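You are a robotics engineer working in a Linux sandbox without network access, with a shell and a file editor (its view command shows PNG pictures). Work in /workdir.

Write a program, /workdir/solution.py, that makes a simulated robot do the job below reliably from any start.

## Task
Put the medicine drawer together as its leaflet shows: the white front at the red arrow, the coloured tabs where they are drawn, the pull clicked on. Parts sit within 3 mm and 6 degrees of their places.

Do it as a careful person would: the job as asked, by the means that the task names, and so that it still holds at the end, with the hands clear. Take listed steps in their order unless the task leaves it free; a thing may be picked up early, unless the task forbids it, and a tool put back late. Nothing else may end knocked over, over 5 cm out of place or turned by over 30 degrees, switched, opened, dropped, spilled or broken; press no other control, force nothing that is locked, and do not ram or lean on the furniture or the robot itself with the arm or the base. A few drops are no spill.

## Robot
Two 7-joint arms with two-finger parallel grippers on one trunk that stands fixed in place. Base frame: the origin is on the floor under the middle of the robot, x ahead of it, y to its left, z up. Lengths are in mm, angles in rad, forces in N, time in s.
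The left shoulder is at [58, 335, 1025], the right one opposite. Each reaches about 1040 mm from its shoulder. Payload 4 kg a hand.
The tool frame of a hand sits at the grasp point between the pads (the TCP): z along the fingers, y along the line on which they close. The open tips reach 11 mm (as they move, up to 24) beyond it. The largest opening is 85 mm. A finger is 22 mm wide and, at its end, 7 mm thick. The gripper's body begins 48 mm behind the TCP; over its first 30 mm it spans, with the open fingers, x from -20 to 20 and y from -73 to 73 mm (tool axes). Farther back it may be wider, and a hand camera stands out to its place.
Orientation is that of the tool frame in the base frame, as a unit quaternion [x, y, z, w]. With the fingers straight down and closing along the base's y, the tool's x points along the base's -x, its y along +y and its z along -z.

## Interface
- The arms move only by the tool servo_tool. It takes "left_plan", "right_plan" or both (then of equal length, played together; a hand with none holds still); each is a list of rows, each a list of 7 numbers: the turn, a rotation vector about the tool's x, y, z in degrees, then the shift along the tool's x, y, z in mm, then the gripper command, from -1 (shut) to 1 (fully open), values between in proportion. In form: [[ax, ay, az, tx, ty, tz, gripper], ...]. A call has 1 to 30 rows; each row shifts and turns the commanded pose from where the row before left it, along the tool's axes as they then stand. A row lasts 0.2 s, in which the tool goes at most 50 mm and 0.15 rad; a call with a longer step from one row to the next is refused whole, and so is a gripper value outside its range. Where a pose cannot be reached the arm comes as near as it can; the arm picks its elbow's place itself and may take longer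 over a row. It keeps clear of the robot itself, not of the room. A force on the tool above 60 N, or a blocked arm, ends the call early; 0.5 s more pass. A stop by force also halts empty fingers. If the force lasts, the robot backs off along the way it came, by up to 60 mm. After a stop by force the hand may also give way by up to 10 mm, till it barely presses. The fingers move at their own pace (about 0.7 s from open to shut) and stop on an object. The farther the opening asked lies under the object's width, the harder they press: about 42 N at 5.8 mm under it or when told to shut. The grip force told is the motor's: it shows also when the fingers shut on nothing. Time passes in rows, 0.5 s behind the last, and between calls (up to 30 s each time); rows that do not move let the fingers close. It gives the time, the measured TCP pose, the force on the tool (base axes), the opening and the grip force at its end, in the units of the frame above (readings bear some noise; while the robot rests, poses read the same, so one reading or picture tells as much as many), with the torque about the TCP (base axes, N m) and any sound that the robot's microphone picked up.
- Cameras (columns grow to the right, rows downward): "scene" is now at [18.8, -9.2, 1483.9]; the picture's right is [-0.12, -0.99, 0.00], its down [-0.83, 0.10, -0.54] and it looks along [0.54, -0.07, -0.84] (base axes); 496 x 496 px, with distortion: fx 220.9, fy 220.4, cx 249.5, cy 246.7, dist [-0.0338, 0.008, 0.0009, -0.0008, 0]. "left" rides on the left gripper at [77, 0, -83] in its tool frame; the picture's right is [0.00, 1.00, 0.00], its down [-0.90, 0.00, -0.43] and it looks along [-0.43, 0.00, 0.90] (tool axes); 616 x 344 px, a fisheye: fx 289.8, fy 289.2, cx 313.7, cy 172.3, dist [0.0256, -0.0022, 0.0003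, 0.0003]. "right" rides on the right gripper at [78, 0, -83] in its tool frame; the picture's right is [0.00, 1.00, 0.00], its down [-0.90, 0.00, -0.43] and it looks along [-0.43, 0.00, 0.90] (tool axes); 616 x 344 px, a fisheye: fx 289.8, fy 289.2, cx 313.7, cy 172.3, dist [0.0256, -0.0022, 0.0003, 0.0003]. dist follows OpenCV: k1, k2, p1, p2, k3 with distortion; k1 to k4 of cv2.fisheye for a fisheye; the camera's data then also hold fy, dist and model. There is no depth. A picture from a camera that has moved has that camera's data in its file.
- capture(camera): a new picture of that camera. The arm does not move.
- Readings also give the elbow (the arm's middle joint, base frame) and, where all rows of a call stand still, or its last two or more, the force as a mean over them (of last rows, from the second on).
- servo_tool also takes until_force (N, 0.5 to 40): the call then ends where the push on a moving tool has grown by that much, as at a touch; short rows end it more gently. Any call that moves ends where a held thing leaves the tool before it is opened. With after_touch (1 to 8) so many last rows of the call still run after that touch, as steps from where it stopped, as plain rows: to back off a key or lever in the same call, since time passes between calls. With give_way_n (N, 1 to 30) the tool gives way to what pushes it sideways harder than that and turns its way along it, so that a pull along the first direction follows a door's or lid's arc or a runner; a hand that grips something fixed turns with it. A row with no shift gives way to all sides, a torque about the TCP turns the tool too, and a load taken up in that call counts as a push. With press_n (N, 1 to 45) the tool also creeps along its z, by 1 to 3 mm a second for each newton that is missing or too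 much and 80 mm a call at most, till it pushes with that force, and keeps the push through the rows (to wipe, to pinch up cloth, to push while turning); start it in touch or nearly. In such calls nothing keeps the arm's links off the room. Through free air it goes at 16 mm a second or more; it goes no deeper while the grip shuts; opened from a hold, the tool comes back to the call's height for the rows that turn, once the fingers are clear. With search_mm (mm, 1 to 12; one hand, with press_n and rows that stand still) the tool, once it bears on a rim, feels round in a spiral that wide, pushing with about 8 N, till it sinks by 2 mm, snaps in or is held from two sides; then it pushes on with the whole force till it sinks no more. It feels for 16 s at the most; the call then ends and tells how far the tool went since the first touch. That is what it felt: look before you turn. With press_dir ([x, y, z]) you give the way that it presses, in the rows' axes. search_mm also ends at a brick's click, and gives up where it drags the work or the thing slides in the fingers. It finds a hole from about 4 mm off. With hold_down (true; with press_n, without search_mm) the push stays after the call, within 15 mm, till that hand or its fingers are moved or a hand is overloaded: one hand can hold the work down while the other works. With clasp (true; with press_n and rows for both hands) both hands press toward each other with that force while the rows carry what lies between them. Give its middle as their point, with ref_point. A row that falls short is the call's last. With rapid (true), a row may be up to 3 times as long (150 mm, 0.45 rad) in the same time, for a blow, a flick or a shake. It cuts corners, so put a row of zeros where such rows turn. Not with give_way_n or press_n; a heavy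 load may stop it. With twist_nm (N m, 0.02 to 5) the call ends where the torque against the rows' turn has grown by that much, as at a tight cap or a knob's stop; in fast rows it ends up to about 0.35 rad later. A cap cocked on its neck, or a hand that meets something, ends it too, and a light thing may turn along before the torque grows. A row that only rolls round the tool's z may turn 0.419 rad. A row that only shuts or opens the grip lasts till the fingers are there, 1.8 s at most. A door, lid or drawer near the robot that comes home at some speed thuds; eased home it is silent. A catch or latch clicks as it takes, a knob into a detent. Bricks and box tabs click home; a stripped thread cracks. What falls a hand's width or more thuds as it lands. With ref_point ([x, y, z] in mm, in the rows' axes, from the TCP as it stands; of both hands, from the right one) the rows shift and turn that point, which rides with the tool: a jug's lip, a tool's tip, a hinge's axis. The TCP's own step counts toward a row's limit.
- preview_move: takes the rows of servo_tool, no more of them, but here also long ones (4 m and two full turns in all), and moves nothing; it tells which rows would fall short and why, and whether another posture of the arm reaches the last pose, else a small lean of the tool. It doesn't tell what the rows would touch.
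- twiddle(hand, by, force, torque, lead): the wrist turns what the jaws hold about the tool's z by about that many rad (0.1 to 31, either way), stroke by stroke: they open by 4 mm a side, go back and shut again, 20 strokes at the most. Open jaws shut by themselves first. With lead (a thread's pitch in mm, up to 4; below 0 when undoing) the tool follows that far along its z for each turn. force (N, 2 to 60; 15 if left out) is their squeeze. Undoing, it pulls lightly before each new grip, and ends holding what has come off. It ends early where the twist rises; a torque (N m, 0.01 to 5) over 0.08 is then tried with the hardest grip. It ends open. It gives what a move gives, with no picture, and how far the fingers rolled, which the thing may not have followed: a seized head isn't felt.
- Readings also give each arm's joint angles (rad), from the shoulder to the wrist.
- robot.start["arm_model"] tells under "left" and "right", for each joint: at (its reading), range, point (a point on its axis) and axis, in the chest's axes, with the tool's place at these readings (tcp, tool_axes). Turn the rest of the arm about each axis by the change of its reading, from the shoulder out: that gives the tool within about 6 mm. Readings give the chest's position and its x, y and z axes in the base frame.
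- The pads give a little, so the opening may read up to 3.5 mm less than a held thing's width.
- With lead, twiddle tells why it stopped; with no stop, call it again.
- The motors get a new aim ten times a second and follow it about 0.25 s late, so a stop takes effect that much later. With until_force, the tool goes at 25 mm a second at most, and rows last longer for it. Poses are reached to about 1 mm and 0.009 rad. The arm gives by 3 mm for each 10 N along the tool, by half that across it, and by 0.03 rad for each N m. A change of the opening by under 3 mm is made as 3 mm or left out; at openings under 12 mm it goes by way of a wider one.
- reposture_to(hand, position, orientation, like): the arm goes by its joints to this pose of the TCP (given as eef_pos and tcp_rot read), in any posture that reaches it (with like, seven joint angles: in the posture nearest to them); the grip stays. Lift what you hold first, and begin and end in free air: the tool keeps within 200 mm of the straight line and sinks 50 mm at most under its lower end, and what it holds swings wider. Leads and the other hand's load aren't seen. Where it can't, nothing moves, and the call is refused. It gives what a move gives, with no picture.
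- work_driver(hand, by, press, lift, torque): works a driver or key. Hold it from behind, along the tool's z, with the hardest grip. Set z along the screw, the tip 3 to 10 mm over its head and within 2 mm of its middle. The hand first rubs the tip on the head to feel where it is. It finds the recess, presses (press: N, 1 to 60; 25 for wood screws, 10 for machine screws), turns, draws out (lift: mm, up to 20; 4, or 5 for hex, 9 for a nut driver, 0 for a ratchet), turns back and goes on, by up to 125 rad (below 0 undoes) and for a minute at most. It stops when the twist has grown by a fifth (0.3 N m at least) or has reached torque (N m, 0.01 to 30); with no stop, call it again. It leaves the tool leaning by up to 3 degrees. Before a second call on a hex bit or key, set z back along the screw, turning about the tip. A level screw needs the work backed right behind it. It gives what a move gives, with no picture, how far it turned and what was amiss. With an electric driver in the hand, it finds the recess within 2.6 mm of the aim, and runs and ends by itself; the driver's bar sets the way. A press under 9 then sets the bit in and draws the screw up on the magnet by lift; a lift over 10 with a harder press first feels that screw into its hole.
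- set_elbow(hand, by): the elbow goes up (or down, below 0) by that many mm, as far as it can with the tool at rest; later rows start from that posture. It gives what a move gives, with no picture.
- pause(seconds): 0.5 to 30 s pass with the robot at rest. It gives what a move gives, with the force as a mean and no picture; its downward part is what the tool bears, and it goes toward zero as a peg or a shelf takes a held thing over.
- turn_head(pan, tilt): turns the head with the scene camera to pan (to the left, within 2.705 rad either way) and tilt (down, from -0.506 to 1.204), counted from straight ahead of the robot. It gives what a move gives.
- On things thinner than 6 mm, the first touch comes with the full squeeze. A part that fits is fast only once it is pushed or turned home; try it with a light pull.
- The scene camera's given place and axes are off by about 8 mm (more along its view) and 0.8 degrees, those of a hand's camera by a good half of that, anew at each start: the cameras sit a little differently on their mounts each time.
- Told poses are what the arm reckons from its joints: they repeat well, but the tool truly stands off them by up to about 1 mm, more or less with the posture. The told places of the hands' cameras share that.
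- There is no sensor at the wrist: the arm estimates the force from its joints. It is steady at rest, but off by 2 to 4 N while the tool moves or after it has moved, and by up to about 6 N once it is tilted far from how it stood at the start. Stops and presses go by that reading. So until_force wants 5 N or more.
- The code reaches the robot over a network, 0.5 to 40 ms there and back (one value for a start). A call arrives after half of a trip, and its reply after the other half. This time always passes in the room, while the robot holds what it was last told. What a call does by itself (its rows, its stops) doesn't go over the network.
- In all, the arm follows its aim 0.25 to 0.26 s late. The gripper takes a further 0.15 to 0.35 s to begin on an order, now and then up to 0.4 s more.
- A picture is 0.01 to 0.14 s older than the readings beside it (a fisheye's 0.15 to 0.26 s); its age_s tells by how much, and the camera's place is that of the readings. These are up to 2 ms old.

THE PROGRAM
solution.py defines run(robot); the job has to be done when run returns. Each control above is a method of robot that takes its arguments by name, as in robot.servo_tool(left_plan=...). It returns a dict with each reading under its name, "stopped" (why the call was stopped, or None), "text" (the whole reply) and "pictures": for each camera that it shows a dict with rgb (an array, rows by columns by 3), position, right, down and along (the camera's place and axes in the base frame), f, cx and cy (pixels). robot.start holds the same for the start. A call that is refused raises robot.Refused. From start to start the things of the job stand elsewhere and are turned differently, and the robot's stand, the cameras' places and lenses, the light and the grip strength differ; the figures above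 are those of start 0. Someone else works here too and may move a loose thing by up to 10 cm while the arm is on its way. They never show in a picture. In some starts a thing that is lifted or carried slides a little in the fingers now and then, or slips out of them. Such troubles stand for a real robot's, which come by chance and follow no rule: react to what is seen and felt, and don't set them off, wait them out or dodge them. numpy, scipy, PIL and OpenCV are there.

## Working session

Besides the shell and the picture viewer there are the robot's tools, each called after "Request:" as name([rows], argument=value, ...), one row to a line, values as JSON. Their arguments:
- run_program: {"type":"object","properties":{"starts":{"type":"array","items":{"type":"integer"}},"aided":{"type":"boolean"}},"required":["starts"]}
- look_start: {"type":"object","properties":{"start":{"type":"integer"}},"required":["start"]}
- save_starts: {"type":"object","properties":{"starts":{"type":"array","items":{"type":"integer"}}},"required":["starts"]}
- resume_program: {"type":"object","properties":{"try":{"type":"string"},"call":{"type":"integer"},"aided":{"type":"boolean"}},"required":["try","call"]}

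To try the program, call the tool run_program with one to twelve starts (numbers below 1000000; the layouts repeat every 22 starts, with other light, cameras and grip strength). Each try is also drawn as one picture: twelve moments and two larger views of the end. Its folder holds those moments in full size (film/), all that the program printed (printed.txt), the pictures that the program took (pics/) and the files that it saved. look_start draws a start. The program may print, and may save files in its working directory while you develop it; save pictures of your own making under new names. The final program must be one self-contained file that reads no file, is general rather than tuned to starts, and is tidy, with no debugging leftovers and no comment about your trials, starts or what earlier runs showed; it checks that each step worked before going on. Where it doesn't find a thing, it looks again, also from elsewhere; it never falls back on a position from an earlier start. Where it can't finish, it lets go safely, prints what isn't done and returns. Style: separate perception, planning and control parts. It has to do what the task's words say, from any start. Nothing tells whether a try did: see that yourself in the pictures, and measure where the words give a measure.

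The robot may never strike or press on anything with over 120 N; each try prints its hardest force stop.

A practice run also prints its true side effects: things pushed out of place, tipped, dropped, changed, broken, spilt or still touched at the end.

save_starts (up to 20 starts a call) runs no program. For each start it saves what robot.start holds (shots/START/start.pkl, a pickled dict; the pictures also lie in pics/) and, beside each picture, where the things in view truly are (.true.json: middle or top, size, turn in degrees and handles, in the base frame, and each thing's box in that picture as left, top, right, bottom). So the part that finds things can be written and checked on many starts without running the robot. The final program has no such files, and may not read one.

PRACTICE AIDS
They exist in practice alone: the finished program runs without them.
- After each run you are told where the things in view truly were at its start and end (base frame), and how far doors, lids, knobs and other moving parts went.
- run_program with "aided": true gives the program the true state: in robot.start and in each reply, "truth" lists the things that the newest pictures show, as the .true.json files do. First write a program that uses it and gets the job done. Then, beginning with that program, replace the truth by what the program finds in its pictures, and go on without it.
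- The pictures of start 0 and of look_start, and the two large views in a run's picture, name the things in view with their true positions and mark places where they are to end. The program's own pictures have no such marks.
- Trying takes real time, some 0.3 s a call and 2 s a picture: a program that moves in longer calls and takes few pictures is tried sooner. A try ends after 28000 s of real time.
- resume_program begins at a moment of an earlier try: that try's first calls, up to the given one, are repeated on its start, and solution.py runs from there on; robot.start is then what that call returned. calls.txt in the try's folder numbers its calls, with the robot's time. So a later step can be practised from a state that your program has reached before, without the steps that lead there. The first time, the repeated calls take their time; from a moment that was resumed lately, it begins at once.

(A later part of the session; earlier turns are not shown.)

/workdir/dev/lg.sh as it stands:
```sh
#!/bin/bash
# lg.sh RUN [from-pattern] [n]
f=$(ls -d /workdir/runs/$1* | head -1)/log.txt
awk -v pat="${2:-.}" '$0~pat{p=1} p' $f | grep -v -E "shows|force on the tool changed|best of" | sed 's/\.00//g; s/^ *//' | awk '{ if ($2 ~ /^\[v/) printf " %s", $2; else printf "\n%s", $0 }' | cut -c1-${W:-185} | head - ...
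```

```bash
cd /workdir && f(){ W=250 dev/lg.sh $1 "$2" $3 | grep -v -E "follow|in fingers|plans|rest|checkpoint" | sed 's/\([0-9]\)\.\([0-9]\)[0-9]/\1.\2/g; s/base \[[^]]*\]//; s/; the commanded pose.*//; s/HANDOVER.* \([rl] w\)/HANDOVER to \1/' | cut -c1-130; echo; }; f 024_start17 "^ 188" 26;  f 024_start17 "^ 32[0-9]" 6; f 024_start1 "^ 940" 40; f 024_start1 "^1280" 14; f 024_start0 "^ 567" 10
```

```text
 [v014_close]
188.5 FIND front 1628 0.4 0.9 0.4 [-138.3 222.3 16.9 -3.5 -103.8 -2.8]
188.5 PICK front l w52.0 tip[-1 0 26] z[-0.9 0.2 0] x[-0.3 -1 0] 22 [v015_pick]
200.7 reached [0.0 0.5 0.3 -0.0 -0.2 -0.2] [-2.4 1.1 1.5]
203.8 gripped 50.4 52 [-0.6 0.7 2.2] [-0.0 -0.1 -0.1 -0.0 0.4 0.1]
205.2 HANDOVER to r w8.0 tip[0 -38 53] z[0 0.5 -0.8] x[0 0.9 0.5] [-40 190 115]
213.7 measure [0.5 0.5] [3.5 -0.8 -0.2 -1.1 -8.4 -0.3]  [v016_held]
213.7 HANDOVER to r w8.0 tip[0 38 47] z[0 0.2 -0.9] x[0 1 0.3] [-40 190 115]
225.1 measure [0.8 0.7] [-1.4 0.9 1.0 1.2 1.4 -0.5]  [v017_held]
228.7 reached [0.5 -0.3 0.4 0.2 0.1 -0.0] [-0.6 -1.1 1.1]
230.0 gripped 7.9 8 [-0.4 -0.7 1.1] [0.3 -0.3 -0.2 0.2 -0.3 0.1]
236.9     > servo_tool stopped in row 18 (right hand): the held thing left the tool
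236.9 DROP at [[602.9 25.6 879.4] [544.6 92.5 1011]]
236.9 TROUBLE the part slipped out of the fingers
248.2 FIND front 4749 0.8 0.9 0.1 [-120.3 223.9 24.6 16.5 -107.7 23.3]
263.6 short of [2.5 0.6 -1.5 -0.0 0.3 0.2]

 [v025_pick]
326.2 reached [-0.9 -0.7 0.7 -0.0 -0 0.3] [-0.6 -0.1 0.4]
328.8 gripped 4.1 4 [-0.2 2.1 1] [0.9 -0.1 -0.4 0.0 -0 -0.1]
332.0     > servo_tool stopped in row 3 (right hand): the held thing left the tool
332.0 DROP at [[680.4 -217.1 884.5] [509 366 1000.1]]

 [v075_close]
940.6 FIND pull 1009 0.4 0.9 1.8 [-131.2 -229.4 28 -3.4 -119.6 -2.6]
940.6 PICK pull l w62.0 tip[-15 0 12] z[-0.9 0 0.2] x[-0.3 0 -1] 22 [v076_pick]
956.4 reached [-1.0 0.1 -0.7 -0 -0.2 -0.3] [0.7 0.1 -1.4]
959.5 gripped 62 62 [0 0.6 -1.1] [0.1 -0.0 0.0 -0.1 -0.2 0.2]
960.9 HANDOVER to r w14.6 tip[0 2 29] z[0 0.2 -0.9] x[0 1 0.3] [-40 -190 80]
970.0 measure [0.5 0.4] [18.4 -0.9 7.1 0.0 -7.3 0.4]  [v077_held]
970.0 HANDOVER to r w14.6 tip[0 2 29] z[0 0.2 -0.9] x[0 1 0.3] [-40 -190 115]
980.4 measure [0.3 0.6] [-1.9 1.8 9.5 0.1 -19.4 -0.1]  [v078_held]
980.4 HANDOVER to r w14.6 tip[0 2 29] z[0 0.2 -0.9] x[0 1 0.3] [-40 -190 115]
987.0 measure [0.5 0.3] [-1.1 0.7 5.9 -0.3 2.2 0.3]  [v079_held]
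997.9 reached [0.3 -0.1 0.6 0.1 0.2 0.1] [-2.1 0.4 0]
1000.5 gripped 0 14.6 [-0.5 -0.4 -0.7] [-0.7 -0.0 -0.8 -0.1 -0.0 -0.1]
1003.4 HANDOVER to r w14.6 tip[0 2 29] z[0 0.2 -0.9] x[0 1 0.3] [-40 -190 115]
1005.8 measure [0.7 0.3] [-0.1 -0.7 1.3 0.2 -4.5 -0.0]  [v080_held]
1017.4 reached [-0.1 0.6 -0.5 0.0 -0.1 0.1] [-1.5 0.9 -0.6]
1019.8 gripped 0 14.6 [-1.5 1.1 0] [0.2 -0.1 0.4 0.0 -0.1 0.1]
1022.4 HANDOVER to r w14.6 tip[0 2 29] z[0 0.2 -0.9] x[0 1 0.3] [-40 -190 115]
1023.9 measure [0.2 0.4] [-2.0 -0.0 14.0 -0.3 -19.4 -0.0]  [v081_held]
1023.9 HANDOVER to r w14.6 tip[0 3 22] z[0 0.5 -0.8] x[0 0.9 0.5] [-40 -190 150]
1036.0 measure [0.1 0.3] [9.3 -0.5 0.0 0.5 4.7 0.1]  [v082_held]
1048.1 reached [-0.2 -0.6 0.2 0.2 0.0 0.0] [-0.2 0.7 -0.3]
1050.7 gripped 0 14.6 [0.4 0.7 1.8] [-0.7 -0.2 0.1 -0.1 0.1 -0.0]
1053.5 TROUBLE the pull could not be brought into a good hold
1074.1 FIND pull 1304 0.6 0.9 0.0 [-124.4 266.1 31.3 -4.5 -119.8 12.8] [v084_close]

 [v095_close]
1280.1 FIND name plate 278 0.9 0.9 2.3 [44.4 -170.4 38.3 162.6 -77.0 -0.4]
1280.1 lettering 25.4
1280.1 PICK name plate r w2.0 tip[0 -17 21] z[0 -0.2 0.9] x[0 -1 -0.3] 22 [v096_pick]
1291.4 reached [-0.6 0.0 0.9 -0.0 -0.0 0.0] [-2.3 0.1 -0.7]
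1294.0 gripped 2.3 2 [-2.9 -0.4 0.3] [0.4 0.3 -0.3 -0.1 0.1 0.1]
1295.4 HANDOVER to l w2.0 tip[0 -0 33] z[0 -0.2 -0.9] x[0 -1 0.3] [10 -190 150]
1302.2 measure [0.4 0.7] [0.3 -1.0 -4.0 0.1 0.1 0.8]  [v097_held]
1305.5 reached [-1.4 0.7 -0.3 -0.1 -0.2 -0.1] [0.4 3.3 -0.5]
1308.3 gripped 2.3 2 [-1.5 3 0] [0.8 -0.4 0.4 0.1 0.3 0.0]

 [v061_close]
567.9 FIND blue tab 203 0.5 0.9 0.1 [40.2 110.0 32.3 -1.7 -179.0 0.7]
567.9 PICK blue tab l w10.8 tip[0 -6 10] z[0 -0.5 0.8] x[0 -0.9 -0.5] 22 [v062_pick]
580.7 reached [0.3 0.1 0.9 0.1 -0.2 0.2] [2.1 -0.6 2]
583.4 gripped 10.9 10.8 [1.4 -0.6 1.4] [0.6 -0.0 -0.8 -0.2 0.1 -0.0]
584.8 HANDOVER to r w10.8 tip[0 1 25] z[0 -0.5 -0.8] x[0 -0.9 0.5] [10 190 115]
590.5     > servo_tool stopped in row 25 (left hand): the held thing left the tool
```

```bash
cd /workdir && wc -l src/*.py && cat src/60_task.py
```

```text
   269 src/10_geometry.py
   140 src/20_kit.py
   305 src/30_perception.py
   121 src/32_search.py
   220 src/35_scene.py
   237 src/40_control.py
   528 src/50_plan.py
   401 src/60_task.py
  2221 total
# ----------------------------------------------------------------------------
# The job
# ----------------------------------------------------------------------------
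# From where the hands' cameras overlook the board: x, y toward the hand's own side, height, heading, lean.
STATIONS = ((-70, 160, 340, 0, 0), (-50, 300, 270, -90, 32))
WIDER_STATIONS = ((-60, 330, 380, 0, 0), (30, 230, 340, -45, 10))
CLEAR = 88.0                    # over the board, fingers are clear of the drawer
ENTRY = 2.0                     # over the mouth of the grooves, a part is lined up
TRIES = 6


class Job:
    """Puts the drawer together, step by step."""

    def __init__(self, robot):
        self.rig = Rig(robot)
        self.holds = self.rig.holds
        self.scene = self.grasps = self.shoves = self.motion = self.drawn = None
        self.done = set()

    def set_up(self, T):
        self.scene = Scene(T)
        self.grasps = GraspPlanner(self.scene, self.rig.arms)
        self.shoves = ShovePlanner(self.scene, self.grasps)
        self.motion = MotionPlanner(self.scene, self.holds)

    # -- moving and looking

    def go(self, arm, target, *other_targets):
        """Takes a hand to a pose, and the other to the first of its poses to which there is a way."""
        for other_target in other_targets or [parked(arm.other)]:
            paths = self.motion.together(arm, target, other_target)
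            if paths:
                return self.rig.travel(paths, rest=2)
        raise Trouble(f"there is no free way for the {arm.name} hand")

    def rise(self, arm):
        """Draws a hand straight up till it is clear of the drawer."""
        arm.move(self.motion.raised(arm, arm.T, CLEAR), step=20, rest=2)

    def park(self):
        if self.scene:
            self.go(self.rig.left, parked(self.rig.left))

    def look(self, *arms):
        for hold in self.holds.values():
            hold.part.put(hold.arm.T @ inverse(hold.grasp))
        return [self.rig.look(arm) for arm in arms]

    def overlook(self, station):
        """Views of the board's halves from both hands."""
        x, y, height, heading, lean = station
        for arm in self.rig.arms:
            arm.opening = OPEN
        self.go(self.rig.left, *(
            arm.leaned(overhead(carry(self.scene.board.T, (x, arm.side * y, height)), arm.side * heading, lean))
            for arm in self.rig.arms))
        return self.look(*self.rig.arms)

    # -- finding things

    def sight_board(self):
        """The kit as one body, roughly placed by the head's camera."""
        for arm in self.rig.arms:
            try:
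                arm.reposture(parked(arm))
            except Trouble:
                note("REPOSTURE REFUSED")
                arm.move(parked(arm))
        for pan, tilt in ((0.0, 0.85), (0.5, 0.85), (-0.5, 0.85), (0.0, 0.5)):
            self.rig.call("turn_head", pan=pan, tilt=tilt)
            view = self.rig.look()
            score, T = find_board(view)
            note("board", score, T[:3, 3])
            if score > 0.35:
                kit = Body("kit", kit_shape(), T)
                fit([view], [kit], {kit: ON_TABLE}, (5, 4, 3, 2), (3, 3, 3, 0.3, 0.3, 0.3))
                return kit
        raise Trouble("the kit's board is not to be seen")

    def survey(self):
        """Finds the board and the parts on it, and how the cameras sit on the hands."""
        kit, views = self.sight_board(), []
        self.set_up(kit.T)
        for station, reach in zip(STATIONS, (36, 14)):
            for view in self.overlook(station):
                nudge(view, [view], [kit], [kit], grid({0: (reach, 2), 1: (reach, 2), 2: (reach / 2, reach / 4), 5: (1.5, 1.5)}))
                fit([view], [kit], {}, (5, 4, 3, 2), (30, 30, 30, 2, 2, 2))
                views.append(view)
            fit(views, [kit], {kit: ON_TABLE}, (2, 2), mounts=True)
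            self.set_up(kit.T)
        note("kit", difference(np.eye(4), kit.T), [difference(np.eye(4), a.mount) for a in self.rig.arms])
        if support(views, [kit], [kit]) < 0.45:
            raise Trouble("the kit does not look as expected")
        self.scene.lock_on_all(views)
        self.scene.face_arrow(views)
        self.scene.missing.update([part for part in self.scene.parts.values() if not self.scene.shows(views, part)])
        for part in list(self.scene.missing):
            self.scene.find(views, part)
        show("survey", views, self.scene.bodies())

    def read_leaflet(self):
        """Reads from the leaflet behind the board where the tabs go."""
        for y in (20, -100, 140, -220, 260):
            arm = self.rig.left if y > 0 else self.rig.right
            frame = self.scene.board.T @ pose((258, y, 35), LEAFLET_AXES)
            with contextlib.suppress(Trouble):
                self.go(arm.other, parked(arm.other), *self.motion.facing(arm, frame))
                view, = self.look(arm)
                show("leaflet", [view], self.scene.bodies())
                self.drawn = read_plan(view, frame)
            if self.drawn:
                return
        raise Trouble("the leaflet's plan is not to be seen")

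    def search(self, part):
        """Looks for a part on the board, then also round it; tells whether it is found."""
        views = []
        for apron, stations in enumerate((STATIONS, WIDER_STATIONS)):
            views += [view for station in stations for view in self.overlook(station)]
            self.scene.lock_on_all(views)
            show("search", views, self.scene.bodies())
            if self.scene.find(views, part, apron):
                return True
        return False

    def inspect(self, part):
        """Looks closely from several sides how a loose part lies."""
        views = []
        for arm, T in self.motion.close_ups(self.rig.arms, part):
            arm.opening = OPEN
            if self.motion.together(arm, T, parked(arm.other)):
                self.go(arm, T)
                views += self.look(arm)
        self.scene.missing.add(part)
        self.scene.lock_on_all(views)
        show("close", views, self.scene.bodies() + [part])
        if len(views) < 2 or not self.scene.find(views, part, 1, close=True):
            raise Trouble(f"the {part.name} is not to be found")
        self.scene.rest(views, part)

    def measure(self, hold, base):
        """Measures with both cameras how a held part stands to a base, and corrects the hold by that."""
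        arm, part = hold.arm, hold.part
        views = self.look(arm, arm.other)
        edges = self.scene.in_fingers(views, part, backed(arm.T, -tip_reach(hold.width)), base)
        note("measure", [support([v], self.scene.bodies(), [part]) for v in views], difference(arm.T @ inverse(hold.grasp), part.T), "base", [support([v], self.scene.bodies(), self.scene.on(base)) for v in views])
        show("held", views, self.scene.bodies())
        if edges < 0.35:
            raise Trouble(f"the {part.name} is not to be seen in the fingers")
        hold.grasp = inverse(part.T) @ arm.T
        return views

    # -- taking and passing on

    def pinch(self, hold, T, slack=0.0):
        """Takes an open hand along its fingers to T and shuts it; tells whether it has the part."""
        arm, start, opening = hold.arm, hold.arm.T, hold.arm.opening
        arm.move(arm.leaned(backed(T, 28), limit=REACH), step=25)
        arm.move(T, until_force=10)
        note("reached", difference(T, arm.T), arm.read("ft_force"))
        if near(arm.T, T, 3, 2):
            arm.settle(T, 0.5, 1)
            arm.grip(0)
            note("gripped", arm.width, hold.width, arm.read("ft_force"), difference(T, arm.T))
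            if arm.holds(hold.width, slack):
                self.holds[arm] = hold
                return True
            arm.grip(opening)
        arm.move(start, step=20)
        return False

    def approach(self, arm, part, local):
        """Brings a hand before a pose in a part's frame and sees that the part is still there; returns the view."""
        self.go(arm, arm.leaned(backed(part.T @ local, STANDOFF)))
        view, = self.look(arm)
        there = self.scene.confirm(view, part)
        show("pick", [view], self.scene.bodies())
        if not there:
            raise Trouble(f"the {part.name} is no longer where it was")
        return view

    def pick(self, part, place):
        """Takes a part from where it stands or lies."""
        hold, local, opening = self.grasps.take(part, place)
        arm, skewed = hold.arm, angle_between(local[:3, 2], hold.grasp[:3, 2]) > 5
        note("PICK", part.name, describe(hold), opening - hold.width, "skew", angle_between(local[:3, 2], hold.grasp[:3, 2]))
        arm.opening = min(opening, OPEN)
        view = self.approach(arm, part, local)
        if not self.pinch(hold, backed(view.reached(part.T @ local), -1.0 * (hold.width > 20)), 10.0 * skewed):
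            raise Trouble(f"the fingers did not get hold of the {part.name}")
        if not skewed:
            hold.grasp = inverse(view.reached(part.T)) @ arm.T
        if arm.move(arm.leaned(shifted(arm.T, 22 * Z), limit=REACH), until_force=20):
            raise Trouble(f"the {part.name} is caught on something")
        note("lifted", arm.width)
        return hold

    def shove(self, part):
        """Shoves a part that can't be taken as it lies with the shut fingers."""
        arm, touch, shift = self.shoves.shove(part)
        local, arm.opening = inverse(part.T) @ shifted(touch, -RUN_UP * unit(shift)), 0
        start = self.approach(arm, part, local).reached(part.T @ local)
        arm.move(arm.leaned(backed(start, 28), limit=REACH), step=25)
        if not arm.move(start, until_force=8) or near(arm.T, start, 1.5, 1):
            arm.move(shifted(start, RUN_UP * unit(shift) + shift), until_force=8)
            gone = max((arm.T - start)[:3, 3] @ unit(shift) - RUN_UP, 0)
            note("shoved", gone, arm.read("ft_force"))
            part.put_at(shifted(part.T, gone * unit(shift)), self.scene.board)
            arm.move(shifted(arm.T, -3 * unit(shift)))
        arm.move(arm.leaned(backed(arm.T, STANDOFF), limit=REACH), step=20)

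    def hand_over(self, hold, taken):
        """Passes a part to the other hand; returns the hold in which it is then."""
        giver, taker, part = hold.arm, taken.arm, hold.part
        meeting = self.grasps.meeting(hold, taken)
        note("HANDOVER", describe(hold), describe(taken), carry(inverse(self.scene.board.T) @ meeting, part.shape.middle))
        taker.opening = min(taken.width + 14, OPEN)
        self.go(giver, meeting @ hold.grasp, backed(meeting @ taken.grasp, STANDOFF))
        views = self.measure(hold, self.scene.board)
        if (not near(part.T, meeting, 12, 8) or between_hands(hold.grasps, taken.grasps)[0, 0] < 1.5
                or not self.pinch(taken, views[1].reached(part.T @ taken.grasp))):
            return hold
        del self.holds[giver]
        giver.grip(hold.width + 11)
        giver.move(backed(giver.T, STANDOFF), step=20)
        return taken

    def let_go(self, hold):
        del self.holds[hold.arm]
        hold.arm.grip(hold.width + 11)
        self.rise(hold.arm)

    def lay_down(self, hold):
        """Lowers a part that is still held onto a free spot of the board, and lets go."""
        arm = hold.arm
        with contextlib.suppress(Trouble):
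            if arm.holds(hold.width):
                self.go(arm, shifted(self.motion.free_spot(hold), 20 * Z))
        with contextlib.suppress(Trouble):
            if arm.holds(hold.width):
                arm.move(shifted(arm.T, (self.scene.level - arm.T[2, 3]) * Z), until_force=6)
        self.let_go(hold)

    # -- putting in

    def line_up(self, hold, place):
        """Brings a held part over the mouth of its grooves, measuring till it is nearly there."""
        for _ in range(3):
            hold.arm.settle(holding(hold.arm, place.at(place.depth + ENTRY, place.aside), hold.grasp), rest=2)
            self.measure(hold, self.scene.carcass)
            note("miss", difference(place.at(place.depth + ENTRY, place.aside), hold.part.T))
            if near(place.at(place.depth + ENTRY, place.aside), hold.part.T, 2.0, 1.5):
                break

    def lower(self, hold, place, offset, short):
        """Lowers a lined up part by feel; returns how high over its seat it got."""
        arm, self.rig.heard = hold.arm, ""
        entry, inside, seat = (holding(arm, place.at(height) @ pose(offset), hold.grasp)
                               for height in (place.depth + ENTRY, place.depth - 5, short or -3))
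        arm.settle(entry)
        if not arm.move(inside, step=1.0, until_force=6):
            arm.move(seat, until_force=10)
            if place.clicks:
                self.press(arm, place)
        note("lowered", difference(place.at(), arm.T @ inverse(hold.grasp)), arm.read("ft_force"))
        return hold.height_in(place)

    def press(self, arm, place):
        """Presses a part home; one that has yet to click is pressed harder and harder till it does."""
        for force in (15, 25, 35, 45):
            arm.press_down(force)
            note("press", force, arm.read("ft_force"), arm.T[:3, 3])
            if not place.clicks or self.rig.has_clicked:
                return

    def insert(self, hold, place):
        """Puts a held part in and lets go; returns False if it turns out to be held unfit for that."""
        arm, part = hold.arm, hold.part
        _, symmetry, _ = self.grasps.puts(arm, part, place, hold.grasps)
        hold.grasp = part.shape.symmetries[symmetry[0]] @ hold.grasp
        hover = holding(arm, place.at(place.depth + HOVER, place.aside), hold.grasp)
        self.go(arm, hover, *self.motion.watches(hold, place))
        self.measure(hold, self.scene.carcass)
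        for offset in ((0, 0, 0), (0, 0, 0), (0.6, 0, 0), (-0.6, 0, 0), (0, 0.6, 0), (0, -0.6, 0)):
            cost, symmetry, short = (v[0] for v in self.grasps.puts(arm, part, place, hold.grasps))
            if np.isinf(cost) or symmetry:
                return False
            self.line_up(hold, place)
            height = self.lower(hold, place, offset, short)
            if height < short + 3:
                part.put(place.local @ pose(max(height, 0) * Z), place.base)
                self.let_go(hold)
                return True
            arm.move(holding(arm, place.at(place.depth + ENTRY + 2) @ pose(offset), hold.grasp), step=15)
        raise Trouble(f"the {part.name} does not go in")

    def push_down(self, part, place):
        """Pushes a part that is in its grooves home with the shut fingers; returns the height felt."""
        push = self.grasps.push(part, place)
        arm, T = push.arm, holding(push.arm, place.at(place.miss(part)[2] + 3), push.grasp)
        note("PUSH", describe(push))
        arm.opening = 0
        self.go(arm, arm.leaned(shifted(T, HOVER * Z), limit=REACH), *self.motion.watches(push, place))
        arm.move(T, step=2, until_force=10)
        self.press(arm, place)
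        height = push.height_in(place)
        note("felt", height)
        arm.move(arm.leaned(shifted(T, 2 * HOVER * Z), limit=REACH), step=20, rest=2)
        return height

    def see_home(self, part, place, push_first):
        """Looks at a part in its grooves and pushes it down while it stands high; tells whether it sits."""
        for push in (push_first, True, True):
            heights = [self.push_down(part, place)] if push else np.arange(0, max(place.miss(part)[2], 0) + 2.5, 4)
            views = self.look(*self.rig.arms)
            there = self.scene.in_place(views, part, place, heights)
            note("SEATED", part.name, there, place.miss(part))
            show("done", views, self.scene.bodies())
            if not there or (heights[0] < 1.8 if push else place.miss(part)[2] < 1.3):
                return there
        return False

    # -- the whole

    def bring(self, part, place):
        """Takes a part and puts it in, by way of the other hand if need be."""
        hold = self.pick(part, place)
        for _ in range(6):
            _, _, taken = self.grasps.choose(part, place, {hold.arm: hold.grasps})
            if taken:
                hold = self.hand_over(hold, taken)
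            elif self.insert(hold, place):
                return
        raise Trouble(f"the {part.name} could not be brought into a good hold")

    def fit_in(self, part, place):
        """Finds a part and sees it into its place."""
        if part in self.scene.missing and not self.search(part):
            part.put(place.local, place.base)       # it may be hidden in the drawer
        if part in self.scene.missing | self.scene.strayed:
            self.inspect(part)
        if place.has(part) and self.see_home(part, place, True):
            return
        self.bring(part, place)
        if not self.see_home(part, place, place.clicks and not self.rig.has_clicked):
            raise Trouble(f"the {part.name} does not sit in its place")

    def do_step(self, step):
        """Puts in the parts {part: place} of one step; one that can't be taken as it lies waits for the others."""
        waiting = [(part, 1) for part in step if part not in self.done]
        while waiting:
            part, count = waiting.pop(0)
            try:
                self.fit_in(part, step[part])
                self.done.add(part)
            except Trouble as trouble:
                print(f"Try {count} for the {part.name}: {trouble}.")
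                note("TROUBLE", trouble)
                untouched = isinstance(trouble, NoGrasp) and not self.holds
                waiting.insert(len(waiting) if untouched else 0, (part, count + 1))
                if not untouched:
                    self.scene.missing.add(part)
                for hold in list(self.holds.values()):
                    self.lay_down(hold)
                if count == TRIES:
                    raise
            checkpoint(self)

    def check(self, parts):
        """Looks the drawer over; those of the parts that have left their places count as not done."""
        views = [view for station in STATIONS for view in self.overlook(station)]
        self.scene.lock_on_all(views)
        show("check", views, self.scene.bodies())
        lost = {part for part in parts if not self.scene.shows(views, part)}
        note("CHECK", [part.name for part in lost])
        self.done -= lost
        self.scene.missing |= lost

    def assemble(self):
        """Does the leaflet's steps, then again what a later one has undone."""
        steps = leaflet(self.scene.carcass, self.scene.parts, self.drawn)
        for step in steps:
            self.do_step(step)
        self.check(itertools.chain(*steps[:-1]))
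        for step in steps:
            self.do_step(step)


def run(robot):
    job = Job(robot)
    try:
        if not restore(job): job.survey()
        if not job.drawn: job.read_leaflet()
        job.assemble()
        print("The drawer is put together.")
    except Trouble as trouble:
        done = {part.name for part in job.done}
        print(f"Not finished: {trouble}. Not in place: {', '.join(name for name in PARTS if name not in done)}.")
    with contextlib.suppress(Trouble):
        job.park()
```

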